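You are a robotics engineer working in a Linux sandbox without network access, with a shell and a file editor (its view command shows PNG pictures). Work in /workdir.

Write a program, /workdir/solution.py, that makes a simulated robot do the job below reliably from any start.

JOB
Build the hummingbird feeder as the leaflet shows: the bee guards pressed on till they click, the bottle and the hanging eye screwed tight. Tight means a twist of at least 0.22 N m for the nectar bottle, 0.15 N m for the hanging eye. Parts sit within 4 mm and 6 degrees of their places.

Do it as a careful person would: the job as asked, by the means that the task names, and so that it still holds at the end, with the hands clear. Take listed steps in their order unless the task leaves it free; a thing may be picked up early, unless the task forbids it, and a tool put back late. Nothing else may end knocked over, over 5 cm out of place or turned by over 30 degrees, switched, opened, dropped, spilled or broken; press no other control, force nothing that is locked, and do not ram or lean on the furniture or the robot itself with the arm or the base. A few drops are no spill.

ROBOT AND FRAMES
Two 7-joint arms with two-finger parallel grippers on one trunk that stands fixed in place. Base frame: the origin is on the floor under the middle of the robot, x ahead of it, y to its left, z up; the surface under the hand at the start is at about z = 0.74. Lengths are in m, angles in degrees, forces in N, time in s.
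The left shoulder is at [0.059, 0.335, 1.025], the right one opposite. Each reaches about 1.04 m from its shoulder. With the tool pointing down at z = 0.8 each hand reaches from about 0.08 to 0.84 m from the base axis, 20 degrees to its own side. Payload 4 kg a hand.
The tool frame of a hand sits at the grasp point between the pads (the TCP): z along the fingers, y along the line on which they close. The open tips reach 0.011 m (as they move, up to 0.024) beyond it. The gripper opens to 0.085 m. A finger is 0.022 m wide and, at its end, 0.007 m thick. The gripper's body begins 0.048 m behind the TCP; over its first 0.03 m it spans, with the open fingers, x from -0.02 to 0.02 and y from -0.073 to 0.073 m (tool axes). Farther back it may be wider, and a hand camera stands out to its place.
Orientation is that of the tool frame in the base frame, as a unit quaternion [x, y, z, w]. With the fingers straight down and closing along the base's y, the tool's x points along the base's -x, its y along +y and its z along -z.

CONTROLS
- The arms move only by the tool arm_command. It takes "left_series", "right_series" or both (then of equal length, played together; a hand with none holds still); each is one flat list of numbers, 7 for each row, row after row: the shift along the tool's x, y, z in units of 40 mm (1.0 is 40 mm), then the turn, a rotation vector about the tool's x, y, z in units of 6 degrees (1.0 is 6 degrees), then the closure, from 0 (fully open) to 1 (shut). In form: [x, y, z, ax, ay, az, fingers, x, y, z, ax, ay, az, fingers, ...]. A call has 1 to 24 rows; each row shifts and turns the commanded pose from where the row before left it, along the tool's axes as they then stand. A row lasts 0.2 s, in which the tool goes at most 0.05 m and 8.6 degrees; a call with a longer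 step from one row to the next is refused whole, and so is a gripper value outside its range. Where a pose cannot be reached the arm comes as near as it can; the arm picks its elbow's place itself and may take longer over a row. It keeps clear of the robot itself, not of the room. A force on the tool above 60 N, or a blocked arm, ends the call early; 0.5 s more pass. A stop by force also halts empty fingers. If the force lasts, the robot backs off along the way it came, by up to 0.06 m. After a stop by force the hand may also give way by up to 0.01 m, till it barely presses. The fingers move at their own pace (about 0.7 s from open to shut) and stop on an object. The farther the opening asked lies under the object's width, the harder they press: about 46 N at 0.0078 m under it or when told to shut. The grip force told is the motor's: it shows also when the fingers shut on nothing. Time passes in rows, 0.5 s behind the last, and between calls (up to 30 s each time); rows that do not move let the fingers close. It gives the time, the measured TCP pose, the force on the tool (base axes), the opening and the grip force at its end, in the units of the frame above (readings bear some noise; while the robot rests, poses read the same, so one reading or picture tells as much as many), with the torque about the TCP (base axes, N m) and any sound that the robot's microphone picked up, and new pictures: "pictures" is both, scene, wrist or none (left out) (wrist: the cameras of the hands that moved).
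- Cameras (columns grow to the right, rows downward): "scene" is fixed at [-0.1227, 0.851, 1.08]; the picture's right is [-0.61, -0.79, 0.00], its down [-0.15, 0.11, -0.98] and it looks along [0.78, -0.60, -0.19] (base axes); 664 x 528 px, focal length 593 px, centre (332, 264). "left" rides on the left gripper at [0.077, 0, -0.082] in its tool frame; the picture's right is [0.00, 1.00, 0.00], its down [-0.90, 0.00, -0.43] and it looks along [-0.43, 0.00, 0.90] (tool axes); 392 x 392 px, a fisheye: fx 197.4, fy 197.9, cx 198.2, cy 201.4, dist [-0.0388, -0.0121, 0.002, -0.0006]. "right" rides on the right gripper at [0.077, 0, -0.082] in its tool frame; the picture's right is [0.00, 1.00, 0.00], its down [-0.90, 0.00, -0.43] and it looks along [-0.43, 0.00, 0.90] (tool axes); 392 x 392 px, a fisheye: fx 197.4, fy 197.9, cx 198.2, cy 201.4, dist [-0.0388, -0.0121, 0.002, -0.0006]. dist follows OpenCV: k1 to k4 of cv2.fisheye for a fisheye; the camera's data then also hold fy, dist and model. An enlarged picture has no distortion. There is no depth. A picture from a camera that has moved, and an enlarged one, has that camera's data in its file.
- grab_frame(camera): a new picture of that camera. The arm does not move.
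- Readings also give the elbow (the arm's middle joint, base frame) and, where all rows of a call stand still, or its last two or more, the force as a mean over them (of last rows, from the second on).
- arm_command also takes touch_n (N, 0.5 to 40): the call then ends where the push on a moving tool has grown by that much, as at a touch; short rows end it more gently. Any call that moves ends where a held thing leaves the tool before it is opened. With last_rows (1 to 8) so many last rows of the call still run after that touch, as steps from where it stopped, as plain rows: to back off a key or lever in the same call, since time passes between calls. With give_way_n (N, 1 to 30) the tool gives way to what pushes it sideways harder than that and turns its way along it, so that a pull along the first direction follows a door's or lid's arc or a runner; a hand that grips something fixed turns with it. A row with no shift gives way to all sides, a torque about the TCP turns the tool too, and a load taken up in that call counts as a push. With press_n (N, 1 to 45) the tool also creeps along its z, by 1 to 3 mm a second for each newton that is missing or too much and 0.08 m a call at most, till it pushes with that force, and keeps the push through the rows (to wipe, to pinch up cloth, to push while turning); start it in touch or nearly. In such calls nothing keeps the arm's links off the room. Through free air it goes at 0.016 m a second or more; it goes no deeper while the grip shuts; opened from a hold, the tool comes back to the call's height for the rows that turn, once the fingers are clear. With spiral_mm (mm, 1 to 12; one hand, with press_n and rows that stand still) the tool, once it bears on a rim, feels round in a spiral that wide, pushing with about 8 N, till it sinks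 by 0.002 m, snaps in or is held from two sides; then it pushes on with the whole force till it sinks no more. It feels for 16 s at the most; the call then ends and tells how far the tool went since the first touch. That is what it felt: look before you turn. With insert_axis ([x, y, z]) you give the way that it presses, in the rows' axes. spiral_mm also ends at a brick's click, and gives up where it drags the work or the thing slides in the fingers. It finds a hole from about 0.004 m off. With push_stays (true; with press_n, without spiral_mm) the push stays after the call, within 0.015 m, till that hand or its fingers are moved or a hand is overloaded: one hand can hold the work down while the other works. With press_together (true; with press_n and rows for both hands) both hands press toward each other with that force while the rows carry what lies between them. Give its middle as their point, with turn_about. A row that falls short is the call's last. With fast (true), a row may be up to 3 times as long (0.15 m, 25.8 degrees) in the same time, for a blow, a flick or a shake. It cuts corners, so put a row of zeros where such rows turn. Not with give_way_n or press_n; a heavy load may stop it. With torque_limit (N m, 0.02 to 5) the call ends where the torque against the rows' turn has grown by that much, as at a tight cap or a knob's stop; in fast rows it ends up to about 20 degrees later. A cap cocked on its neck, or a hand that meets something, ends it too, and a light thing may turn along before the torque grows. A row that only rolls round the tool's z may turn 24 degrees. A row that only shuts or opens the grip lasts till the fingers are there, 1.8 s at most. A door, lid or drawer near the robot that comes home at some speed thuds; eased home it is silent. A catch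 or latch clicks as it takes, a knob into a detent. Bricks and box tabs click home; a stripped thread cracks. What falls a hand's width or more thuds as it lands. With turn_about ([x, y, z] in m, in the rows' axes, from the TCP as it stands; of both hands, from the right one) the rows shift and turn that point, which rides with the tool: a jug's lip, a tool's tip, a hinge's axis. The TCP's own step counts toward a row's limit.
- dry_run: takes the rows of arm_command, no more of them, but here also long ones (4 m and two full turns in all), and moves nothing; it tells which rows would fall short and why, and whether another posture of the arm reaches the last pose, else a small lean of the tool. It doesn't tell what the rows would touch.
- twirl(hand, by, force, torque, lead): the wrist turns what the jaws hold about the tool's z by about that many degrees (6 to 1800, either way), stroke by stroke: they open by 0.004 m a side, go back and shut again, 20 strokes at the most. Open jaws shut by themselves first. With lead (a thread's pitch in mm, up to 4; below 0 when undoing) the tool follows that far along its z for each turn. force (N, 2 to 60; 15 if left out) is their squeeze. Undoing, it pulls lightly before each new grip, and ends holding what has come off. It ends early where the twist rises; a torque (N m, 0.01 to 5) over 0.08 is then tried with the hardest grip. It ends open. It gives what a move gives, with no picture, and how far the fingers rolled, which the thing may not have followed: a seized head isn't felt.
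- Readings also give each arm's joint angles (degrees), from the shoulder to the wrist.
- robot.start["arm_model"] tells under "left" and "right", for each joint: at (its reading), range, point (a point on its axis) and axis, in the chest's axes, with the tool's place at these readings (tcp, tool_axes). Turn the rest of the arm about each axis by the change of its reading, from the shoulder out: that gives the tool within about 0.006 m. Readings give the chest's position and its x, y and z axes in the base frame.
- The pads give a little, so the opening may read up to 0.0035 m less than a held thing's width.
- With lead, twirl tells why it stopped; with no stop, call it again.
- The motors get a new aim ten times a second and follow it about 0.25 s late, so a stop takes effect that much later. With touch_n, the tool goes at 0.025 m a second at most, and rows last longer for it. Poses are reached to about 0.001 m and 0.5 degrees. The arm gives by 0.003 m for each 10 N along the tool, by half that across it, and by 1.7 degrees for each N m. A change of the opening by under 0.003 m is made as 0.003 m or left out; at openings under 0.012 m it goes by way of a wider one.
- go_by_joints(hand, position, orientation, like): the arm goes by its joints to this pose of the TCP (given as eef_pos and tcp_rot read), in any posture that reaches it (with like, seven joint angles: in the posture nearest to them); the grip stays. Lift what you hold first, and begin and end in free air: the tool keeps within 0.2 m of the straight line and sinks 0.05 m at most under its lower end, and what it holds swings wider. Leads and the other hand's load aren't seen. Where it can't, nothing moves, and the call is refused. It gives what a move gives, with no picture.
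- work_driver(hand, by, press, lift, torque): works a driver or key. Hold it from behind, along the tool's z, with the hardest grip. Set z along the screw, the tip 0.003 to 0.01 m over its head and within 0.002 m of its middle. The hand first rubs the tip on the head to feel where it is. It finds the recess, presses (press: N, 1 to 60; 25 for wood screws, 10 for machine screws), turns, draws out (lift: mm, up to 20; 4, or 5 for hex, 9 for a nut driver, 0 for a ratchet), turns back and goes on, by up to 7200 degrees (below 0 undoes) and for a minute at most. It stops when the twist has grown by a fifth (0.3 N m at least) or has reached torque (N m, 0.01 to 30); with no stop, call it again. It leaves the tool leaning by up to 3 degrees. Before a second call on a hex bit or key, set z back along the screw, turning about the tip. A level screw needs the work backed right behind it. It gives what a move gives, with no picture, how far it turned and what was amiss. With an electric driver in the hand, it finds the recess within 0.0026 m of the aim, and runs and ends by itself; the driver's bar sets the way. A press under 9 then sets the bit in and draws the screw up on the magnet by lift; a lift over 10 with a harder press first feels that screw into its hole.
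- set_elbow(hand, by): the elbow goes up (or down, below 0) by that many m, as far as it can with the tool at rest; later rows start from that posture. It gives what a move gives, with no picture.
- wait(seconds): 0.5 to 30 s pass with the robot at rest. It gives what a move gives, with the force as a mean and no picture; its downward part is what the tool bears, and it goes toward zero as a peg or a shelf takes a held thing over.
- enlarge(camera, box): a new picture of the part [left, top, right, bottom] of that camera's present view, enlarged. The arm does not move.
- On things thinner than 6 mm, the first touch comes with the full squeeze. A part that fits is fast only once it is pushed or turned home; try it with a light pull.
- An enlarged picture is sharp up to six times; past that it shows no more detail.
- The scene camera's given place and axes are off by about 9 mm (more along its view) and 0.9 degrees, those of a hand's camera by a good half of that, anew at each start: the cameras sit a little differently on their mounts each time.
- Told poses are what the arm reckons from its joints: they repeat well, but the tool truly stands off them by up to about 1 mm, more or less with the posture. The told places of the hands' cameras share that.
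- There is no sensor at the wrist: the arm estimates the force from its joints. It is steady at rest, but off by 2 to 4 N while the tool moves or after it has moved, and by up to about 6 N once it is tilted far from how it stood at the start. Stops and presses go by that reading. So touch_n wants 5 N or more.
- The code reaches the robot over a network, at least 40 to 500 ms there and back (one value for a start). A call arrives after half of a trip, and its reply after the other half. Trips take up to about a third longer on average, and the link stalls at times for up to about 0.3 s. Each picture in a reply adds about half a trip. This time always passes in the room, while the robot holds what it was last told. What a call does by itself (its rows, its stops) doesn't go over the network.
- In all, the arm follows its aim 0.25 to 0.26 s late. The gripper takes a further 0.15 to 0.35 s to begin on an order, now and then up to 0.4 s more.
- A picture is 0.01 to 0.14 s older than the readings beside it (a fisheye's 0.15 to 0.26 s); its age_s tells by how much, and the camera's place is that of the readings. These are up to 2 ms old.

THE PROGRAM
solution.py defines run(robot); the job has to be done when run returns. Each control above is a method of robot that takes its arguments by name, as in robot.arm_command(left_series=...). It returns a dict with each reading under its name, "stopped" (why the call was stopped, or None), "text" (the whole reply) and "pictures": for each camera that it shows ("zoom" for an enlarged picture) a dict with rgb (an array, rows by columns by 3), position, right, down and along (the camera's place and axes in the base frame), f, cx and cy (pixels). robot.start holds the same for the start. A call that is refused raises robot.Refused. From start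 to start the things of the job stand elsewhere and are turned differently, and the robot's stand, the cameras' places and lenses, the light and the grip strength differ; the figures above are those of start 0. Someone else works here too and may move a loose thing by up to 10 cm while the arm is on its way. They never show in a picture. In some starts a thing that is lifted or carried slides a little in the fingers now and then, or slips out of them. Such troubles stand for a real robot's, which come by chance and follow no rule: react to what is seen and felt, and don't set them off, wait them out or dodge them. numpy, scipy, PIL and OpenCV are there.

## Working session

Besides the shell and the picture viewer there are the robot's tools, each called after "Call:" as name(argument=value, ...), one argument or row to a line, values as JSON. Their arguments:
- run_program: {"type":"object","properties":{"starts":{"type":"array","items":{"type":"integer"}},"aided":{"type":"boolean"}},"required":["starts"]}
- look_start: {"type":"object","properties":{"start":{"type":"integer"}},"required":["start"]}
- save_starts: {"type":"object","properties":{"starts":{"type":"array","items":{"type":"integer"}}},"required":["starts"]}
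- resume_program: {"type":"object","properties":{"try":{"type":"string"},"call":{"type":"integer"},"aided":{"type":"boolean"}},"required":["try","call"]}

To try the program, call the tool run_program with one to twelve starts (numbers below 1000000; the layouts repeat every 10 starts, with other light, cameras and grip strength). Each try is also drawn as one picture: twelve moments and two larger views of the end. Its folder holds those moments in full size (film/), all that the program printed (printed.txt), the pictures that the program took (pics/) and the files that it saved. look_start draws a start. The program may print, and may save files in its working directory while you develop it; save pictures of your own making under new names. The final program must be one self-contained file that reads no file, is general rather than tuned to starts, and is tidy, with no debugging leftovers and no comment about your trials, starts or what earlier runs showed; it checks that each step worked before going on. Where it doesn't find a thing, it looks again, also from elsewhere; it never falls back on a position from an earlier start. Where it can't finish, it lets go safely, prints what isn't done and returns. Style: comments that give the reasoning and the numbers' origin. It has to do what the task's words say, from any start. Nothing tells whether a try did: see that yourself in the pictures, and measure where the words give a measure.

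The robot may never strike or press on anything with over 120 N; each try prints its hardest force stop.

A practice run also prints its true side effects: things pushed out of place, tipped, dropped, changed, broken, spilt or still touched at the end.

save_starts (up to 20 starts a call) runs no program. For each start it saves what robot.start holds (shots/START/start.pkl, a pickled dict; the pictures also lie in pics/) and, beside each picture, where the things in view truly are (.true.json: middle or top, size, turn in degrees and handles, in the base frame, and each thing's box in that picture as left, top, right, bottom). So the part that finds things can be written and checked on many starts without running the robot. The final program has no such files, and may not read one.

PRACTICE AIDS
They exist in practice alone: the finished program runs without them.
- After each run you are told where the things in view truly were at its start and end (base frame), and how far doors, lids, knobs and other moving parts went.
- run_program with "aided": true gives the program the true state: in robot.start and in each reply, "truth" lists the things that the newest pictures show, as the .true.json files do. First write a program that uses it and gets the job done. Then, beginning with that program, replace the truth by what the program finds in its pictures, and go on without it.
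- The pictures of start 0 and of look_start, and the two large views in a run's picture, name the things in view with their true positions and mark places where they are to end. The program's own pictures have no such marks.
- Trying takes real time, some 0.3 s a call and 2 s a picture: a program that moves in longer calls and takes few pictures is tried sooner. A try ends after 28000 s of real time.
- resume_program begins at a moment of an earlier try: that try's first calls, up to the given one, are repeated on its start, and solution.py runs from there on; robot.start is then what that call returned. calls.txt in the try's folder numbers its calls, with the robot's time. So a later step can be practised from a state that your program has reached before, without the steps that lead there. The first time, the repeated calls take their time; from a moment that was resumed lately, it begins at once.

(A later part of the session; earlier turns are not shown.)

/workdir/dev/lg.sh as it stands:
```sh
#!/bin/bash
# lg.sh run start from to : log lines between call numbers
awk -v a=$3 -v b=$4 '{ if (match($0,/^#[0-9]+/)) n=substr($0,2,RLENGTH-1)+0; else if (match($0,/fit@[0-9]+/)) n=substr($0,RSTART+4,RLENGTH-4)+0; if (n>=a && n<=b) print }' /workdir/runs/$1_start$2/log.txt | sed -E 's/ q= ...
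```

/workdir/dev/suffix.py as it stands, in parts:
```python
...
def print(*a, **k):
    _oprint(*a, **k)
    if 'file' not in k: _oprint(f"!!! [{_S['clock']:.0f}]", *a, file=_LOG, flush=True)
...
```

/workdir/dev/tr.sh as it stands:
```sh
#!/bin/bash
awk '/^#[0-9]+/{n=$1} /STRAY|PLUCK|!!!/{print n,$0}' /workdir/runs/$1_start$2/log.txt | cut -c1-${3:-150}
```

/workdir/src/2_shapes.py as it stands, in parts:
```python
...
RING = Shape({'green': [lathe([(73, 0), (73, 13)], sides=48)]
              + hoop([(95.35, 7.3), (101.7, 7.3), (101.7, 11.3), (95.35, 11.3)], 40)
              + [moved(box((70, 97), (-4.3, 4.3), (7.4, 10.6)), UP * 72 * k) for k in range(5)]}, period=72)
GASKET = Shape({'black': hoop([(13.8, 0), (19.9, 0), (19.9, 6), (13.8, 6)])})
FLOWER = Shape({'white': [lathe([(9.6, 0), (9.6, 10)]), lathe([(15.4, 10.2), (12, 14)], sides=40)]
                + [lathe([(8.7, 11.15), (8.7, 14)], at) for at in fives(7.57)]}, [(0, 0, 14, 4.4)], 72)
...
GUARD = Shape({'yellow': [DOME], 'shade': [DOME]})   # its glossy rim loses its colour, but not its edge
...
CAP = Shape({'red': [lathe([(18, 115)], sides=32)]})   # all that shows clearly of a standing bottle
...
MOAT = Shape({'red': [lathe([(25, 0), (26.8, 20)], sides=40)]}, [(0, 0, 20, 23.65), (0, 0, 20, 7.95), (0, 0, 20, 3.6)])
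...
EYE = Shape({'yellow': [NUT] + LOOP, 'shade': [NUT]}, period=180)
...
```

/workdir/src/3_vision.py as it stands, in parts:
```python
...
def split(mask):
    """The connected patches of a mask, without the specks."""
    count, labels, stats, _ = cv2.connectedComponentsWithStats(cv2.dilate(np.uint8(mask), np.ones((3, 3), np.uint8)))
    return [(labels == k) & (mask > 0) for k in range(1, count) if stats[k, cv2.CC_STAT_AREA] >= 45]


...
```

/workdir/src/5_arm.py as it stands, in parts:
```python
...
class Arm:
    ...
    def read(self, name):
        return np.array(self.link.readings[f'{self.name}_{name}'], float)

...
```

```bash
cd /workdir; dev/tr.sh 024 105 170; dev/lg.sh 024 105 146 166 210 | grep -v "fit@"; echo; dev/lg.sh 024 106 0 999 200 | grep -B6 -A3 "left the tool; the commanded pose is now" | grep -v fit@ | cut -c1-200
```

```text
#60 !!! [77] perch ring: CHAOS 3/8 [0.698, 0.466, 0.747] tilt 0 r=0.185
#80 !!! [100] perch ring: CHAOS 5/10 [0.683, 0.332, 0.769] tilt 16 r=0.050
#155 !!! [185] flower: the left hand was held up
#147 [167] fit_bottle>take>travel>_go>go>glide l n=10 p=682.8,99.1,833.8 yaw=-33 tilt=44.9 F=-0.3,-0.3,-2.1 Tz=0.07 w=79.9 gf=0  
   plan l nectar bottle at 693,93,769 style=(45, 0, 1) side=-33 cost=1.70 -> table 655,545,740
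#150 [171] fit_bottle>take>pick_up>close>feel l n=13 p=682.6,99.4,772.8 yaw=-33 tilt=44.9 F=0.6,0.5,0.7 Tz=0.01 w=79.9 gf=0  
#151 [173] fit_bottle>take>pick_up>close>grip l n=1 p=682.4,99.6,772.8 yaw=-33 tilt=44.9 F=0.6,0.4,0.6 Tz=0.00 w=58.0 gf=44  
#153 [179] fit_bottle>set_down>travel>_go>go>glide l n=24 p=669.4,326.2,885.9 yaw=-57 tilt=-1.4 F=1.2,-2.4,-1.6 Tz=0.06 w=55.4 gf=44  
#154 [184] fit_bottle>set_down>travel>_go>go>glide l n=23 p=657.4,540.9,849.2 yaw=-80 tilt=-46.2 F=-0.8,-2.3,11.8 Tz=0.14 w=55.4 gf=43  
#155 [185] fit_bottle>set_down>travel>_go>go>glide>relax l n=1 p=657.5,540.4,849.2 yaw=-80 tilt=-46.3 F=0.9,-0.6,-1.4 Tz=0.10 w=55.4 gf=43  
!!! [185] flower: the left hand was held up
#157 [188] recover>free>set_down>travel>_go>go>glide l n=11 p=656.5,602.0,841.9 yaw=-80 tilt=-45.2 F=2.0,0.3,3.3 Tz=0.16 w=55.4 gf=43  
#158 [189] recover>free>set_down>feel l n=6 p=656.6,602.0,842.1 yaw=-80 tilt=-44.9 F=2.1,0.4,0.6 Tz=0.03 w=55.4 gf=43 TOUCH 
#159 [190] recover>free>set_down>feel l n=6 p=656.7,601.6,841.9 yaw=-80 tilt=-45.2 F=2.8,-0.1,0.3 Tz=0.08 w=55.4 gf=43 TOUCH 
#160 [191] recover>free>set_down>let_go>relax l n=1 p=656.7,601.6,842.0 yaw=-80 tilt=-44.9 F=2.8,0.0,-0.5 Tz=0.07 w=55.4 gf=43  
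#161 [192] recover>free>set_down>let_go>grip l n=1 p=656.7,601.6,842.0 yaw=-80 tilt=-44.9 F=2.7,0.0,-0.9 Tz=0.06 w=79.9 gf=0  
#162 [193] recover>free>set_down>let_go>glide l n=3 p=665.2,551.2,893.4 yaw=-80 tilt=-44.9 F=1.9,0.8,-2.5 Tz=0.08 w=79.9 gf=0  
#164 [198] recover>overlook>travel>_go>go>glide l n=17 p=627.5,530.2,932.3 yaw=19 tilt=24.9 F=0.9,-3.0,-2.9 Tz=0.10 w=79.9 gf=0  
#165 [199] recover>overlook>grip l n=1 p=627.5,530.2,932.2 yaw=19 tilt=24.9 F=0.8,-2.7,-2.8 Tz=0.09 w=85.3 gf=0  
Traceback (most recent call last):
  File "solution.py", line 1869, in build
    steps[undone[0]]()
    ~~~~~~~~~~~~~~~~^^
  File "solution.py", line 2420, in fit_flower
    def fit_flower(self): return self.fit_bottle()
                                 ~~~~~~~~~~~~~~~^^
  File "solution.py", line 2368, in step
    return old(self)
  File "solution.py", line 2137, in fit_bottle
    self.screw_on(BOTTLE_KIND)
    ~~~~~~~~~~~~~^^^^^^^^^^^^^
  File "solution.py", line 2187, in screw_on
    self.reckon(self.put_on(kind), 0)
                ~~~~~~~~~~~^^^^^^
  File "solution.py", line 2025, in put_on
    grasp = self.fetch(kind)
  File "solution.py", line 1904, in fetch
    self.set_down(grasp)
    ~~~~~~~~~~~~~^^^^^^^
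  File "solution.py", line 1783, in set_down
    self.travel(arm, tool + UP * (0.03 if grasp.grip.tight is None else 0.015))   # it may hang any way down
    ~~~~~~~~~~~^^^^^^^^^^^^^^^^^^^^^^^^^^^^^^^^^^^^^^^^^^^^^^^^^^^^^^^^^^^^^^^^
  File "solution.py", line 1551, in travel
    self.go(arm, end)
    ~~~~~~~^^^^^^^^^^
  File "solution.py", line 2414, in _go
    return _ogo(self, arm, end)
  File "solution.py", line 1521, in go
    arm.glide(*way, step=step)
    ~~~~~~~~~^^^^^^^^^^^^^^^^^
  File "solution.py", line 1097, in glide
    raise Trouble(f'the {self.name} hand was held up')
<run_path>.Trouble: the left hand was held up

During handling of the above exception, another exception occurred:

Traceback (most recent call last):
  File "solution.py", line 2375, in run
    _orun(robot)
    ~~~~~^^^^^^^
  File "solution.py", line 2276, in run
    undone = job.build()
  File "solution.py", line 1873, in build
    self.recover()
    ~~~~~~~~~~~~^^
  File "solution.py", line 2346, in _wrapped
    r = old(self, *a, **k); after(self, r, *a); return r
  File "solution.py", line 1828, in recover
    self.overlook(self.mishap)
    ~~~~~~~~~~~~~^^^^^^^^^^^^^
  File "solution.py", line 1642, in overlook
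    self.room.notice(arm.look(point, 0.14))
    ~~~~~~~~~~~~~~~~^^^^^^^^^^^^^^^^^^^^^^^
  File "solution.py", line 848, in notice
    self.add(view, self.recognise(view, patch, colour, wood))
                   ~~~~~~~~~~~~~~^^^^^^^^^^^^^^^^^^^^^^^^^^^
  File "solution.py", line 896, in recognise
    coloured *= view.tint('yellow')[view.paint(BOTTLE.solids['yellow'], found.pose, 2) > 0].max() > 0.5
                ~~~~~~~~~~~~~~~~~~~~~~~~~~~~~~~~~~~~~~~~~~~~~~~~~~~~~~~~~~~~~~~~~~~~~~~~~~~~~~~^^
ValueError: zero-size array to reduction operation maximum which has no identity


   plan l nectar bottle at 577,587,769 style=(-15, 0, 0) side=133 cost=3.18 -> table 685,425,740
#209 [266] fit_bottle>take>pick_up>close>feel l n=13 p=569.9,593.0,772.9 yaw=133 tilt=-15.1 F=-0.5,1.0,-1.4 Tz=-0.20 w=80.4 gf=0  
#210 [268] fit_bottle>take>pick_up>close>grip l n=1 p=570.4,592.9,773.3 yaw=132 tilt=-14.9 F=-0.1,0.3,-0.7 Tz=-0.09 w=57.5 gf=42  
#212 [271] fit_bottle>set_down>travel>_go>go>glide l n=24 p=600.0,547.4,855.9 yaw=87 tilt=-16.8 F=-1.9,-1.8,-0.3 Tz=0.06 w=0.0 gf=33  ['stopped in row 12 (left hand): the held thing left the tool; the
!!! [271] flower: stopped in row 12 (left hand): the held thing left the tool; the commanded pose is now the measured one
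#213 [272] recover>free>let_go>relax l n=1 p=600.0,547.4,856.0 yaw=87 tilt=-16.7 F=-2.0,-1.1,0.3 Tz=0.02 w=0.0 gf=32  
#214 [274] recover>free>let_go>grip l n=1 p=600.0,547.4,856.0 yaw=87 tilt=-16.7 F=-1.9,-1.1,0.2 Tz=0.03 w=80.4 gf=0  
#215 [274] recover>free>let_go>glide l n=2 p=600.2,547.7,896.2 yaw=87 tilt=-16.7 F=-2.4,0.1,-0.3 Tz=-0.06 w=80.4 gf=0  
```

View /workdir/runs/024_start105/film.png

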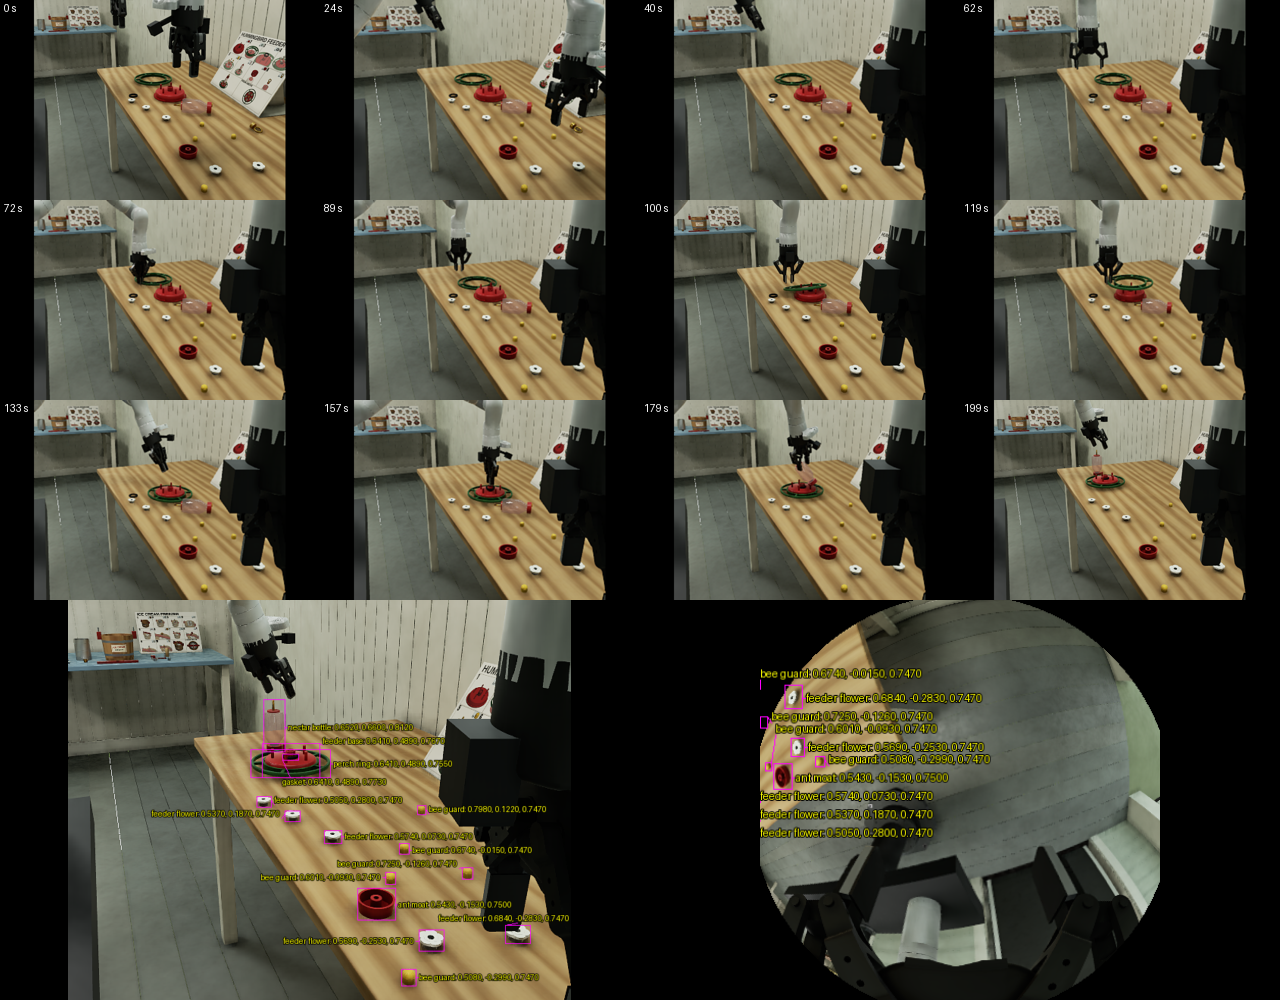

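```bash
cd /workdir; python3 - <<'E'
import glob,re,numpy as np
from collections import defaultdict
D=defaultdict(list)
for d in sorted(glob.glob('runs/0*_start*')):
    try: L=open(d+'/log.txt').read().split('\n')
    except: continue
    w0=None;nm=''
    for l in L:
        m=re.search(r'line_up (RING|GASKET|FLOWER|GUARD|CAP|MOAT|EYE) s=([\d.]+).* moved=(\S+).* TRUE d=(\S+) z=\S+ tilt=(\d+)',l)
        if m:
            mv=np.array(eval(m.group(3)));dd=np.array(eval(m.group(4)));dz=dd[2]-(43 if m.group(1)=='CAP' else 0)
            D[m.group(1)].append(1)
            if abs(dz)>2.5 or np.hypot(*mv[:2])>3.5 or int(m.group(5))>4: print(d[5:],m.group(1),'s',m.group(2),'moved',mv,'dz %.1f'%dz,'tilt',m.group(5))
        if l.startswith('   plan'): nm=l[8:24]
        m=re.search(r'pick_up>close>(grip|pinch>grip) .* w=([\d.]+)',l)
        if m: w0=float(m.group(2))
        m=re.search(r'set_down>travel\S* .* w=([\d.]+) gf=(\d+)',l)
        if m and w0 and abs(float(m.group(1))-w0)>1.2 and 'left the tool' not in l and 'gasket' not in nm: print(d[5:],'carry',nm,w0,'->',m.group(1)); w0=None
print({k:len(v) for k,v in D.items()})
E
```

```text
012_start50 GUARD s 0.87 moved [-1.9  0.1  0. ] dz -3.0 tilt 3
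012_start51 RING s 0.02 moved [-2.2  2.3  0.5] dz 61.7 tilt 0
012_start51 GASKET s 0.93 moved [-6.1 -1.6  0. ] dz -0.1 tilt 2
012_start52 FLOWER s 0.72 moved [-1.2  1.3  0. ] dz -4.0 tilt 3
012_start54 RING s 0.85 moved [ 0.1 -0.6  1.9] dz 3.1 tilt 0
012_start55 RING s 0.82 moved [ 1.1 -0.1  2.4] dz 2.6 tilt 0
013_start61 FLOWER s 0.82 moved [-0.  -1.1  0. ] dz -3.3 tilt 2
013_start64 RING s 0.87 moved [2.6 2.6 2.1] dz -0.5 tilt 1
013_start65 FLOWER s 0.72 moved [-0.4  0.6  0. ] dz -3.0 tilt 3
014_start63 GASKET s 0.11 moved [-0.4 -4.8  0. ] dz 62.9 tilt 0
014_start63 GASKET s 0.10 moved [ 0.6 -4.9  0. ] dz 62.6 tilt 0
015_start72 FLOWER s 0.83 moved [-0.5  1.5  0. ] dz -3.1 tilt 1
015_start74 FLOWER s 0.69 moved [-1.1 -1.7  0. ] dz -3.4 tilt 3
018_start82 FLOWER s 0.48 moved [-0.1 -0.8  0. ] dz -2.5 tilt 18
018_start82 FLOWER s 0.54 moved [-0.2 -0.6  0. ] dz -3.1 tilt 11
018_start82 FLOWER s 0.61 moved [0.5 0.  0. ] dz -3.7 tilt 9
018_start82 FLOWER s 0.58 moved [-0.2 -0.1  0. ] dz -3.9 tilt 6
018_start82 FLOWER s 0.56 moved [-0.6 -0.3  0. ] dz -4.2 tilt 5
018_start85 FLOWER s 0.80 moved [-1.2 -0.4  0. ] dz -2.7 tilt 3
023_start103 carry r nectar bottle  58.0 -> 0.0
023_start92 GUARD s 0.68 moved [-0.2  0.4  0. ] dz -2.7 tilt 0
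023_start93 carry r nectar bottle  57.6 -> 73.9
023_start94 carry l bee guard at 5 15.7 -> 23.2
023_start94 carry l nectar bottle  57.6 -> 65.2
023_start96 RING s 0.46 moved [-4.7  9.2 -2.5] dz 9.6 tilt 4
023_start96 carry r flower at 627, 30.4 -> 38.9
023_start97 carry r flower at 603, 30.4 -> 38.9
023_start97 FLOWER s 0.69 moved [-0.8 -0.   0. ] dz -3.0 tilt 3
023_start99 carry r hanging eye at 30.4 -> 37.8
024_start105 carry l nectar bottle  58.0 -> 55.4
{'RING': 64, 'GASKET': 62, 'FLOWER': 238, 'GUARD': 227, 'CAP': 39, 'MOAT': 28, 'EYE': 25}
```

```bash
cd /workdir; ls; ls src dev; wc -l src/*; grep -n "def \|^class " src/4_room.py src/6_plan.py src/7_job.py
```

```text
__pycache__
bak
dev
fits.pkl
log.txt
mont.py
pics
runs
shots
solution.py
src
start0
truth.py
dev:
b_gas.py
b_res.py
b_unw.py
build.sh
chaos.py
chaos2.py
core0.py
data.py
ed.py
exp1.py
exp2.py
exp3.py
exp4.py
exp5.py
exp6.py
exp7.py
explib.py
explib2.py
explib3.py
fk.py
gas.py
lg.py
lg.sh
lg2.py
mk.sh
mkres.py
mock.py
mounts2.pkl
mounts3.pkl
probe1.py
probe2.py
rf.py
shapefit.py
slips.py
st.py
stats.py
suffix.py
t_bias.py
t_bot.py
t_cal.py
t_cal2.py
t_det.py
t_det2.py
t_fl.py
t_map.py
t_neck.py
t_plan.py
t_post.py
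t_post2.py
t_ring.py
t_sh.py
t_sh2.py
t_state.py
t_yaw.py
tight.py
tr.sh
vt.py
yaws.py

src:
1_base.py
2_shapes.py
3_vision.py
4_room.py
5_arm.py
6_plan.py
7_job.py
   114 src/1_base.py
   136 src/2_shapes.py
   341 src/3_vision.py
   352 src/4_room.py
   236 src/5_arm.py
   316 src/6_plan.py
   785 src/7_job.py
  2280 total
src/4_room.py:4:class Grip:
src/4_room.py:21:class Fitting:
src/4_room.py:34:class Kind:
src/4_room.py:48:    def face(self, pose):
src/4_room.py:82:class Part:
src/4_room.py:91:    def middle(self):
src/4_room.py:95:    def points(self):
src/4_room.py:99:    def floor(self):
src/4_room.py:103:    def upright(self):
src/4_room.py:107:    def mask(self, view, margin=0.0):
src/4_room.py:112:    def whole(self, view):
src/4_room.py:116:def hollow(view, pose):
src/4_room.py:122:def identify(view, kind, pixel, floor, reach, best=Fit(None)):
src/4_room.py:138:def hanging(view, place, flat):
src/4_room.py:147:class Room:
src/4_room.py:151:    def __init__(self):
src/4_room.py:154:    def forget(self):
src/4_room.py:161:    def loose(self, kind=None):
src/4_room.py:164:    def mounted(self, *kinds):
src/4_room.py:167:    def wants(self, kind):
src/4_room.py:170:    def misses(self, kind):
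src/4_room.py:173:    def off_feeder(self, points):
src/4_room.py:180:    def one(self, kind):
src/4_room.py:185:    def cells(self, points):
src/4_room.py:189:    def grid(self, every):
src/4_room.py:194:    def chart(self, view):
src/4_room.py:213:    def relief(self, margin, parts):
src/4_room.py:223:    def headroom(self, relief, points):
src/4_room.py:227:    def others(self, *parts):
src/4_room.py:230:    def move_base(self, pose):
src/4_room.py:236:    def shift_in_ring(self, pose):
src/4_room.py:242:    def marks(self, bare):
src/4_room.py:246:    def notice(self, view):
src/4_room.py:265:    def around(self, view, patch, colour):
src/4_room.py:272:    def explains(self, view, patch, colour):
src/4_room.py:280:    def recognise(self, view, patch, colour, wood):
src/4_room.py:311:    def add(self, view, new):
src/4_room.py:332:    def stray(self, view, kind):
src/6_plan.py:9:class Grasp:
src/6_plan.py:20:    def hold(self):
src/6_plan.py:24:    def tilt(self):
src/6_plan.py:28:def pads_at(contact, side, tilt, depth, width):
src/6_plan.py:38:def reach(tilt):
src/6_plan.py:43:def withdrawn(tool, kind):
src/6_plan.py:48:class Planner:
src/6_plan.py:51:    def __init__(self, room, fitter, helper):
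src/6_plan.py:57:    def whim(self):
src/6_plan.py:61:    def crowding(self, *parts):
src/6_plan.py:66:        def cost(opening, *tools):
src/6_plan.py:71:    def route(self, arm, end):
src/6_plan.py:82:    def raised(self, arm, pose):
src/6_plan.py:87:    def vantage(self, arm, point, distance):
src/6_plan.py:93:    def grasps(self, arm, part, more_tilts):
src/6_plan.py:115:    def choose(self, arms, parts, onward, more_tilts=()):
src/6_plan.py:136:    def next_move(self, parts):
src/6_plan.py:142:    def relocation(self, parts, arms=None):
src/6_plan.py:147:    def clearance(self, parts):
src/6_plan.py:151:    def blockers(self, parts):
src/6_plan.py:159:    def pluck(self, part):
src/6_plan.py:180:    def refuge(self, tool, point):
src/6_plan.py:195:    def in_place(self, parts):
src/6_plan.py:198:    def berth(self, distance=0.64):
src/6_plan.py:203:    def off_berth(self, points):
src/6_plan.py:208:    def in_berth(self, part):
src/6_plan.py:212:    def free_seats(self, kind):
src/6_plan.py:218:    def onto_feeder(self, grasp, crowding, limit=np.inf):
src/6_plan.py:235:    def spots(self, arm, part):
src/6_plan.py:259:    def righting(self, grip, pose, crowding):
src/6_plan.py:270:    def onto_table(self, grasp, crowding, limit=np.inf):
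src/6_plan.py:301:    def anchor(self, arm, kind):
src/7_job.py:3:class Hands:
src/7_job.py:8:    def __init__(self, robot):
src/7_job.py:15:    def base(self):
src/7_job.py:18:    def go(self, arm, end):
src/7_job.py:35:    def unwind(self, arm):
src/7_job.py:46:    def park(self, arm):
src/7_job.py:51:    def travel(self, arm, end):
src/7_job.py:58:    def scan(self, arm):
src/7_job.py:61:    def take_in(self, views):
src/7_job.py:67:    def survey(self):
src/7_job.py:90:    def calibrate(self, arm):
src/7_job.py:127:    def find(self, kind):
src/7_job.py:140:    def overlook(self, point):
src/7_job.py:151:    def stray(self, kind, place):
src/7_job.py:169:    def look_past(self, arm, part, margin):
src/7_job.py:178:    def locate(self, arm, reach=0.012):
src/7_job.py:192:    def track(self, arm):
src/7_job.py:200:    def confirm(self, arm, part):
src/7_job.py:224:    def take(self, parts, decide):
src/7_job.py:241:    def pick_up(self, grasp):
src/7_job.py:247:    def close(self, grasp, start):
src/7_job.py:266:    def gauge(self, grasp):
src/7_job.py:275:    def let_go(self, arm):
src/7_job.py:285:    def set_down(self, grasp):
src/7_job.py:295:    def pluck(self, part):
src/7_job.py:305:    def free(self, arm, here):
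src/7_job.py:322:    def recover(self):
src/7_job.py:336:def lookout(x, y):
src/7_job.py:343:class Thread:
src/7_job.py:356:class Job(Hands):
src/7_job.py:361:    def build(self):
src/7_job.py:385:    def begin(self):
src/7_job.py:389:    def relocate(self, parts, decide):
src/7_job.py:396:    def fetch(self, kind):
src/7_job.py:414:    def dislodge(self, parts):
src/7_job.py:424:    def rescue(self):
src/7_job.py:438:    def set_aside(self, point):
src/7_job.py:451:    def make_room(self):
src/7_job.py:459:    def draw_near(self, limit):
src/7_job.py:475:    def hold_feeder(self, arm, kind):
src/7_job.py:481:    def line_up(self, grasp):
src/7_job.py:515:    def insert(self, arm, goal, fitting):
src/7_job.py:517:        def at(height):
src/7_job.py:528:    def put_on(self, kind):
src/7_job.py:541:    def check(self, part, final=True):
src/7_job.py:554:    def press(self, arm, limit):
src/7_job.py:564:    def touch_down(self, point, opening, turn=0):
src/7_job.py:576:    def fit_ring(self):
src/7_job.py:597:    def fit_gasket(self):
src/7_job.py:617:    def fit_flower(self):
src/7_job.py:624:    def fit_guard(self):
src/7_job.py:641:    def fit_bottle(self):
src/7_job.py:644:    def fit_moat(self):
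src/7_job.py:652:    def fit_eye(self):
src/7_job.py:662:    def axes(self):
src/7_job.py:673:    def centre_moat(self):
src/7_job.py:686:    def screw_on(self, kind):
src/7_job.py:702:    def retake(self, part):
src/7_job.py:707:    def reckon(self, part, by):
src/7_job.py:714:    def wind(self, part, by, rate=23):
src/7_job.py:719:    def regrip(self, part):
src/7_job.py:731:    def run_down(self, part):
src/7_job.py:753:    def tighten(self, part):
src/7_job.py:758:        def borne():
src/7_job.py:779:def run(robot):
```

```bash
cd /workdir; cat src/6_plan.py; cat src/1_base.py
```

```text
# ---------------------------------------------------------------- planning

HOVER = 0.06   # from this far over a grasp, the camera sees the part between the open fingers
LIFT = 0.036   # so high, the feeder passes over a flower that stands on its edge
FAR_TILTS = (32, 45, 55)   # leaning out so far, a hand reaches the back of the table


@dataclass
class Grasp:
    arm: Arm
    part: Part
    grip: Grip
    tool: Pose
    cost: float
    style: tuple = ()    # grasps of one style differ only by a turn about the part's axis
    goal: Pose = None    # where the part goes from there ...
    seat: Pose = None    # ... and, if that is on the feeder, the same in the base's frame

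    @cached_property
    def hold(self):
        return self.tool.inverse() @ self.part.pose

    @property
    def tilt(self):
        return round(float(np.degrees(np.arctan2(self.tool.R[2, 0], -self.tool.R[2, 2]))))


def pads_at(contact, side, tilt, depth, width):
    """The tool's pose that centres the pads on the contact point, with their lowest corner so far under it."""
    R, slope, sign = aim(side, tilt), np.tan(np.radians(max(abs(tilt), 0.01))), np.copysign(1, tilt)
    # At the height of the contact a pad, 22 mm wide, reaches this far behind and ahead of its corner.
    behind = depth * slope
    ahead = min(depth / slope, 0.022 * np.hypot(1, slope) - behind)
    corner = contact - UP * depth - level(side) * sign * (ahead - behind) / 2
    return Pose(corner + R @ [0.011 * sign, 0, -fingertip(width)], R)


def reach(tilt):
    """How far from its shoulder a hand works at ease on the table: 0.66 m, and more as its fingers tilt outward."""
    return 0.66 + Arm.HAND * np.sin(np.radians(tilt))


def withdrawn(tool, kind):
    """Where the fingers are clear of that kind of part: straight up, or back along themselves if they lie flat."""
    return tool + (UP * 0.04 if tool.lean > 140 else -tool.axis * (0.035 + kind.shape.radius / 2))


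class Planner:
    """Chooses grasps, places and ways that the arms can reach and that keep clear of everything."""

    def __init__(self, room, fitter, helper):
        self.room, self.fitter, self.helper = room, fitter, helper   # the fitter is the arm that mounts the parts
        self.random, self.doubt = np.random.default_rng(0), 0
        self.detour = 0.4   # the cost of any grasp but the one that the hand hovers over
        self.home = None    # where the feeder belongs, while it is set aside

    def whim(self):
        """A random cost that grows with each failure, so that the next try goes about it differently."""
        return min(0.3 * self.doubt, 1.2) * self.random.random()

    def crowding(self, *parts):
        """A function that tells the cost of how near the hand comes to things other than these parts."""
        tiers = [(cost, self.room.relief(margin, self.room.others(*parts)))
                 for margin, cost in ((0.012, 0), (0.005, 0.25), (0.0025, 1))]

        def cost(opening, *tools):
            points = np.vstack([tool(hand_points(opening)) for tool in tools])
            return next((cost for cost, relief in tiers if self.room.headroom(relief, points) > 0), np.inf)
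        return cost

    def route(self, arm, end):
        """Poses that lead straight up, in an arch over everything on the way, and straight down to the end."""
        poses, cloud = arm.between(arm.goal, end), arm.cloud()
        # The margin exceeds half the step between the poses. The floor clears a lying bottle that was not seen.
        relief = np.maximum(self.room.relief(0.028, self.room.others(arm.load)), TABLE + 0.046)
        heights = np.array([pose.p[2] + max(0, 0.014 - self.room.headroom(relief, pose(cloud))) for pose in poses])
        for _ in range(len(poses) ** 2):
            heights[1:-1] = np.maximum(heights[1:-1], (heights[:-2] + heights[2:]) / 2)
        poses = [Pose(pose.p * FLAT + UP * height, pose.R) for pose, height in zip(poses, heights)]
        return poses + [end] * int(heights[-1] > end.p[2] + MM)

    def raised(self, arm, pose):
        """The pose, raised as far as needed to keep the hand well clear."""
        relief = self.room.relief(0.03, self.room.others(arm.load))
        return pose + UP * max(0, 0.02 - self.room.headroom(relief, pose(arm.cloud())))

    def vantage(self, arm, point, distance):
        """An easy pose from which to look down on the point."""
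        poses = [self.raised(arm, arm.viewpoint(point, arm.heading(point) + side, tilt, distance))
                 for side in (0, -40, 40) for tilt in (25, 5, 45)]
        return min(poses, key=lambda pose: arm.strain(pose) + self.whim())

    def grasps(self, arm, part, more_tilts):
        lean = swing(UP, part.pose.axis) * part.upright   # the hand leans with a ring that hangs askew
        pose, floor = part.pose.turned(-lean, part.pose.p), part.floor
        if part.upright:
            grip = part.kind.carry if more_tilts and part.kind.carry else part.kind.upright
            grips, sides, tilts = [grip], pose.yaw + grip.first + np.arange(0, 360, grip.step), grip.tilts + more_tilts
        else:
            # The fingers close across the axis and lean so that they end up leaning as much the other way.
            grips, tilts = part.kind.lying if pose.lean < 130 else [part.kind.inverted], (45, 57, 35, 20, 0, -15, -30)
            sides = azimuth(pose.axis) + np.arange(0, 360, 180 if pose.lean < 170 else 30)
        for grip, (k, side), (rank, tilt) in product(grips, enumerate(sides), enumerate(tilts)):
            # A ring is taken by its left and right wall in turn, which keeps the perch's spokes out of the way.
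            contact = pose(UP * grip.at * MM) - (-1) ** k * grip.aside * MM * level(side - 90)
            square = pads_at(contact, side, tilt, min(grip.depth * MM, contact[2] - floor - 0.4 * MM), grip.width * MM)
            for bank in grip.banks:
                tool = square.turned(level(side) * bank, contact).turned(lean, pose.p)
                elsewhere = not arm.goal.near(tool + UP * HOVER, 0.02, 10)
                cost = (0.15 * rank + grips.index(grip) + abs(bank) / 5 + arm.strain(tool, tool + UP * (HOVER + 0.01))
                        + elsewhere * (self.detour + self.whim()))
                if cost < np.inf:
                    yield Grasp(arm, part, grip, tool, cost, (tilt, bank, k % 2, grip))

    def choose(self, arms, parts, onward, more_tilts=()):
        """The best grasp of one of these parts, counting the cost of the best goal that onward() gives for it."""
        options = [grasp for arm in arms for part in parts for grasp in self.grasps(arm, part, more_tilts)]
        crowding = {part: self.crowding(part) for part in parts}
        own = {part: self.room.relief(0.003, [part]) for part in parts}
        best, ahead = None, {}
        for grasp in sorted(options, key=lambda grasp: grasp.cost):
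            if best and grasp.cost > best.cost:
                break
            points = hand_points(grasp.grip.wide)
            if self.room.headroom(own[grasp.part], grasp.tool(points[points[:, 2] < -0.047])) < 0:
                continue
            grasp.cost += crowding[grasp.part](grasp.grip.wide, grasp.tool)
            style = (grasp.arm, grasp.style)
            if grasp.cost < np.inf and style not in ahead:
                ahead[style] = onward(grasp, crowding[grasp.part], best.cost - grasp.cost if best else np.inf)
            grasp.cost += ahead.get(style, 0)
            if grasp.cost < (best.cost if best else np.inf):
                best = grasp
        return best if best and onward(best, crowding[best.part]) < np.inf else None

    def next_move(self, parts):
        """Takes one of the parts to the feeder, or else to where that can be done."""
        upright = [part for part in parts if part.upright]
        ranked = sorted(parts, key=lambda part: apart(part.middle, self.fitter.shoulder) + 0.3 * self.whim())
        return self.choose([self.fitter], upright, self.onto_feeder) or self.relocation(ranked)

    def relocation(self, parts, arms=None):
        """Takes the first of the parts that either hand can take to a free place."""
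        grasps = (self.choose(arms or [self.fitter, self.helper], [part], self.onto_table, FAR_TILTS) for part in parts)
        return next(filter(None, grasps), None)

    def clearance(self, parts):
        """The same, but by the fitter if it can: the helper would only put the part between the hands again."""
        return self.relocation(parts, [self.fitter]) or self.relocation(parts)

    def blockers(self, parts):
        """The loose parts that hem these in or, if they can be taken, that fill the space between the hands."""
        free = self.choose([self.fitter, self.helper], parts, lambda *_: 0, FAR_TILTS)
        places = np.array([[0.6, 0, 0]] if free else [part.middle for part in parts])
        gaps = {other: np.linalg.norm((other.points[:, None] - places) * FLAT, axis=-1).min()
                for other in self.room.loose() if other not in parts}
        return sorted((other for other in gaps if gaps[other] < 0.1), key=lambda other: gaps[other] + 0.05 * self.whim())

    def pluck(self, part):
        """Takes a part to a free place just as it lies, from any side that lets the fingers down to its middle."""
        wide = round(2 * part.kind.shape.radius / MM) + 14
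        if wide * MM > Arm.FULL_OPENING:
            return None
        grip, crowding = Grip(0, 0, wide - 6, wide, None, give=wide - 8), self.crowding(part)
        relief = np.maximum(self.room.relief(0.0025, self.room.others(part)) - 2 * MM, TABLE)
        points = np.vstack([hand_points(wide), hand_points(wide // 2)])
        for arm in (self.fitter, self.helper):
            options = []
            for side, tilt in product(range(0, 360, 15), (0, 15) + FAR_TILTS):
                tool = pads_at(part.middle, side, tilt, 0.008, wide / 2 * MM)
                rise = max(0, 0.5 * MM - self.room.headroom(relief, tool(points)))
                cost = rise / 0.002 + tilt / 40 + arm.strain(tool, tool + UP * (HOVER + 0.01)) + self.whim()
                if rise < 0.007 and cost < np.inf:
                    options.append(Grasp(arm, part, grip, tool + UP * rise, cost))
            for grasp in sorted(options, key=lambda grasp: grasp.cost)[:3]:
                if self.onto_table(grasp, crowding) < np.inf:
                    return grasp
        return None

    def refuge(self, tool, point):
        """The shortest shift that takes the feeder, lifted by the tool, to a free place 35 mm clear of the point."""
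        room, centre = self.room, self.room.one(BASE_KIND).pose.p
        heights, crowding = room.relief(0, room.loose()), self.crowding(*room.mounted(*KINDS))
        gap, lane, edge = (cv2.distanceTransform(np.uint8(mask), cv2.DIST_L2, 5) * room.CELL - RING_RADIUS
                           for mask in (heights < TABLE + MM, heights < TABLE + LIFT, room.top))
        places = room.grid(4).reshape(-1, 3)
        places = places[(gap[room.cells(places)] > 0.008) & (edge[room.cells(places)] > 0)]
        for place in sorted(places, key=lambda place: apart(place, centre)):
            end = tool + (place - centre) * FLAT
            if (apart(place, point) > RING_RADIUS + 0.035 and lane[room.cells(np.linspace(centre, place))].min() > 0
                    and self.fitter.strain(end, end + UP * LIFT) < 0.9 and crowding(85, end) == 0):
                return end.p - tool.p
        raise Trouble('there is no free place for the feeder')

    def in_place(self, parts):
        return self.choose([self.fitter], parts, lambda *_: 0)

    def berth(self, distance=0.64):
        """Where the feeder stands once it is drawn to within that distance of the fitter's shoulder."""
        place = self.room.one(BASE_KIND).pose.p if self.home is None else self.home
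        return place - level(self.fitter.heading(place)) * max(0, apart(place, self.fitter.shoulder) - distance)

    def off_berth(self, points):
        """How far the points lie outside the ring, where the feeder stands or is to stand."""
        places = np.linspace(self.room.one(BASE_KIND).pose.p, self.berth(), 4)
        return np.linalg.norm((points[:, None] - places) * FLAT, axis=-1).min(axis=1) - RING_RADIUS

    def in_berth(self, part):
        # The bottle can be taken from one direction only, and then wants room for a finger.
        return part.floor < TABLE + 0.005 and self.off_berth(part.points).min() < (0.03 if part.kind is BOTTLE_KIND else 0.01)

    def free_seats(self, kind):
        """The places on the base that still want a part of that kind."""
        places = [POST_CIRCLE * level(72 * k) for k in range(5)] if kind.count == 5 else [np.zeros(3)]
        return [Pose(place + UP * kind.fitting.seat * MM) for place in places
                if all(apart(place, part.seat.p) > 0.02 for part in self.room.mounted(kind))]

    def onto_feeder(self, grasp, crowding, limit=np.inf):
        """Gives the grasp its best seat, and tells the cost of that if it is under the limit."""
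        arm, kind, base = grasp.arm, grasp.part.kind, self.room.one(BASE_KIND).pose
        fitting, best = kind.fitting, limit
        low, high = (UP * (height - fitting.seat) * MM for height in (fitting.entered - 4, fitting.clear + 10))
        for place in self.free_seats(kind):
            # Spokes go in line with the posts, and a petal points outward; the other parts may face any way.
            for turn in range(0, 360, 72 if kind.shape.period == 72 else 15):
                seat = Pose(place.p, spin(UP * turn))
                tool = base @ seat @ grasp.hold.inverse()
                cost = arm.strain(tool + low, tool + high) + self.whim()
                if cost < best:
                    cost += crowding(fitting.release, tool + low)
                if cost < best:
                    best, grasp.seat, grasp.goal = cost, seat, base @ seat
        return best if best < limit else np.inf

    def spots(self, arm, part):
        """The best free places on the table for that part, each with its cost."""
        room, radius = self.room, np.linalg.norm(part.kind.shape.corners * FLAT, axis=1).max()
        places = room.grid(12).reshape(-1, 3)
        gap, edge = (cv2.distanceTransform(np.uint8(mask), cv2.DIST_L2, 5)[room.cells(places)] * room.CELL - radius
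                     for mask in (room.relief(0, room.others(part)) < TABLE + MM, room.top))
        from_fitter, from_helper, from_part = (np.linalg.norm((places - point) * FLAT, axis=1)
                                               for point in (self.fitter.shoulder, self.helper.shoulder, part.middle))
        good = ((gap > 0.015) & (edge > 0.04) & (self.off_berth(places) > radius + 0.04)
                & (from_part > 0.05 * (part.pose.lean < 20))
                & (from_fitter < reach(part.kind.upright.tilts[0] if part.pose.lean < 20 else 40)))
        tall = part.kind.shape.middle[2]   # a tall part is in the hand's way farther off, and rolls far if it falls
        cost = (np.abs(from_fitter - 0.56) / 0.25 + from_part / 0.6
                + (ramp(-gap, -0.06 - tall, -0.015) + ramp(-edge, -0.11 - tall, -0.04)) * (1 + 25 * tall))
        if arm is self.fitter:   # the little space that both hands reach is kept free for handing parts over
            cost += 0.5 * (from_helper < 0.7) + np.maximum(from_fitter - 0.62, 0) / 0.1
        else:
            cost += np.maximum(from_helper - 0.62, 0) / 0.1
        spots = []
        for entry in sorted(zip(cost[good], places[good]), key=lambda entry: entry[0]):
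            if len(spots) < 24 and all(apart(entry[1], place) > 0.045 for _, place in spots):
                spots.append(entry)
        return spots

    def righting(self, grip, pose, crowding):
        """The cost of standing a part up that lies at that pose. The helper would have to do it on the spot."""
        side, tilt = azimuth(-pose.axis), 45 if pose.lean < 95 else 57
        before = pads_at(pose(UP * grip.at * MM), side, tilt, grip.depth * MM, grip.width * MM)
        after = Pose(pose.p * FLAT + UP * TABLE, spin(swing(pose.axis, UP)) @ pose.R) @ pose.inverse() @ before
        for extra, arm, tools in ((0, self.fitter, [before]), (1, self.helper, [before, after])):
            cost = arm.strain(before + UP * HOVER, *tools)
            if cost < np.inf:
                return extra + cost + crowding(grip.wide, *tools)
        return np.inf

    def onto_table(self, grasp, crowding, limit=np.inf):
        """Gives the grasp a goal on the table from which the fitter can go on, and tells the cost of that."""
        arm, part, best = grasp.arm, grasp.part, limit
        shape, axis = part.kind.shape, part.pose.axis
        lean = np.degrees(np.arctan2(-axis @ level(grasp.tool.yaw), axis[2]))
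        lean = np.copysign(180, grasp.tilt) if abs(lean) > 170 else lean
        # A part on its head is righted in two goes. One that cannot be righted is laid so that it can be.
        ways = [(0, lean - np.copysign(85, lean) * (abs(lean) > 130))] + [(4, 0)] * int(20 < abs(lean) < 170)
        stances = []
        for (cost, turn), side in product(ways, range(0, 360, 20)):
            goal = shape.lying_as(aim(side, grasp.tilt - turn) @ grasp.hold.R, np.zeros(3), TABLE)
            tool = goal @ grasp.hold.inverse()
            # Where the fingertips end up lower than a small part, it is let go that little over the table.
            lift = max(0, TABLE + 0.0003 - tool(hand_points(grasp.grip.wide))[:, 2].min())
            if lift < 0.008:
                stances.append((cost + lift / 0.004, goal + UP * lift, tool + UP * lift))
        near = self.room.relief(0.01, self.room.others(part))
        for (place_cost, place), (way_cost, goal, tool) in product(self.spots(arm, part), stances):
            goal, tool, cost = goal + place * FLAT, tool + place * FLAT, place_cost + way_cost + self.whim()
            if goal.lean < 20 and apart(place, self.fitter.shoulder) > reach(part.kind.upright.tilts[0]):
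                continue
            if cost < best:
                cost += arm.strain(tool, tool + UP * HOVER, withdrawn(tool, part.kind))
            if cost < best and goal.lean > 20:
                cost += self.righting(part.kind.lying[0], goal, crowding)
            if cost < best:
                cost += crowding(grasp.grip.wide, tool, withdrawn(tool, part.kind))
            if cost < best and self.room.headroom(near, goal(shape.corners)) > -MM:
                best, grasp.seat, grasp.goal = cost, None, goal
        return best if best < limit else np.inf

    def anchor(self, arm, kind):
        """The best grasp of a mounted part of that kind by which to hold the whole feeder."""
        grip, centre, options = kind.anchor, self.room.one(BASE_KIND).pose.p, []
        for part in self.room.mounted(kind):
            contact, crowding = part.pose(UP * grip.at * MM), self.crowding(part)
            sides = [azimuth(centre - contact)] if kind.count > 1 else arm.heading(centre) + np.arange(-60, 61, 12)
            for side, (rank, tilt) in product(sides, enumerate(grip.tilts)):
                tool = pads_at(contact, side, tilt, grip.depth * MM, grip.width * MM)
                tools = (tool, withdrawn(tool, kind))
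                cost = (0.5 * rank + abs(nearest(side - arm.heading(centre), 0)) / 90 + arm.strain(*tools)
                        + crowding(grip.wide, *tools) + self.whim())
                options.append(Grasp(arm, part, grip, tool, cost))
        best = min(options, key=lambda grasp: grasp.cost)
        return best if best.cost < np.inf else None


"""Builds the hummingbird feeder in the leaflet's order.

The hand cameras find each part by its colour and fit its outline to it. The
part in the fingers and the place it goes to are measured in the same picture,
and every step is checked by eye or by feel before the next one begins.
Lengths are in m and angles in degrees, unless marked as mm.
"""
from contextlib import suppress
from dataclasses import dataclass, field
from functools import cached_property, lru_cache
from itertools import product

import cv2
import numpy as np
from scipy.spatial.transform import Rotation

MM = 1e-3
UP = np.array([0.0, 0.0, 1.0])
FLAT = np.array([1.0, 1.0, 0.0])


class Trouble(Exception):
    """A step did not go as planned; the job looks again and retries it."""


# ---------------------------------------------------------------- geometry

def spin(vector):
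    """Rotation matrix of a rotation vector in degrees."""
    return cv2.Rodrigues(np.radians(np.asarray(vector, float)))[0]


def turn_of(R):
    """Rotation vector of a rotation matrix, in degrees."""
    return np.degrees(Rotation.from_matrix(R).as_rotvec())


def level(azimuth):
    """The level unit vector with that azimuth."""
    return np.array([np.cos(np.radians(azimuth)), np.sin(np.radians(azimuth)), 0.0])


def azimuth(vector):
    return np.degrees(np.arctan2(vector[1], vector[0]))


def nearest(angle, to, period=360):
    """The angle plus that multiple of the period which brings it nearest to another."""
    return to + (angle - to + period / 2) % period - period / 2


def aim(side, tilt=0):
    """Tool axes with the camera towards the azimuth side and the fingers tilted that way from straight down."""
    return spin(UP * side) @ spin((0, -tilt, 0)) @ np.diag([1.0, -1.0, -1.0])


def swing(start, end):
    """The smallest rotation that takes one direction into another, as a rotation vector."""
    pivot = np.cross(start, end)
    sine = np.linalg.norm(pivot)
    return pivot * np.degrees(np.arctan2(sine, start @ end)) / max(sine, 1e-9)


def apart(a, b):
    """Distance as seen from above."""
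    return float(np.hypot(a[0] - b[0], a[1] - b[1]))


def ramp(value, low, high):
    return np.clip((value - low) / (high - low), 0, 1)


@dataclass
class Pose:
    p: np.ndarray
    R: np.ndarray = field(default_factory=lambda: np.eye(3))

    def __matmul__(self, other):
        return Pose(self.p + self.R @ other.p, self.R @ other.R)

    def __add__(self, shift):
        return Pose(self.p + shift, self.R)

    def __call__(self, points):
        return np.asarray(points) @ self.R.T + self.p

    def inverse(self):
        return Pose(-self.R.T @ self.p, self.R.T)

    def nudged(self, step):
        """Shifted by step[:3] and turned about its own origin by step[3:6], both in base axes."""
        return Pose(self.p + step[:3], spin(step[3:6]) @ self.R)

    def turned(self, vector, about):
        """Turned by that rotation vector about a point, both in the base frame."""
        return Pose(about + spin(vector) @ (self.p - about), spin(vector) @ self.R)

    def near(self, other, distance, angle):
        return np.linalg.norm(self.p - other.p) < distance and np.linalg.norm(turn_of(self.R.T @ other.R)) < angle

    @property
    def axis(self):
        return self.R[:, 2]

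    @property
    def lean(self):
        """Angle between its z and the vertical."""
        return float(np.degrees(np.arccos(np.clip(self.R[2, 2], -1, 1))))

    @property
    def yaw(self):
        return azimuth(self.R[:, 0])
```

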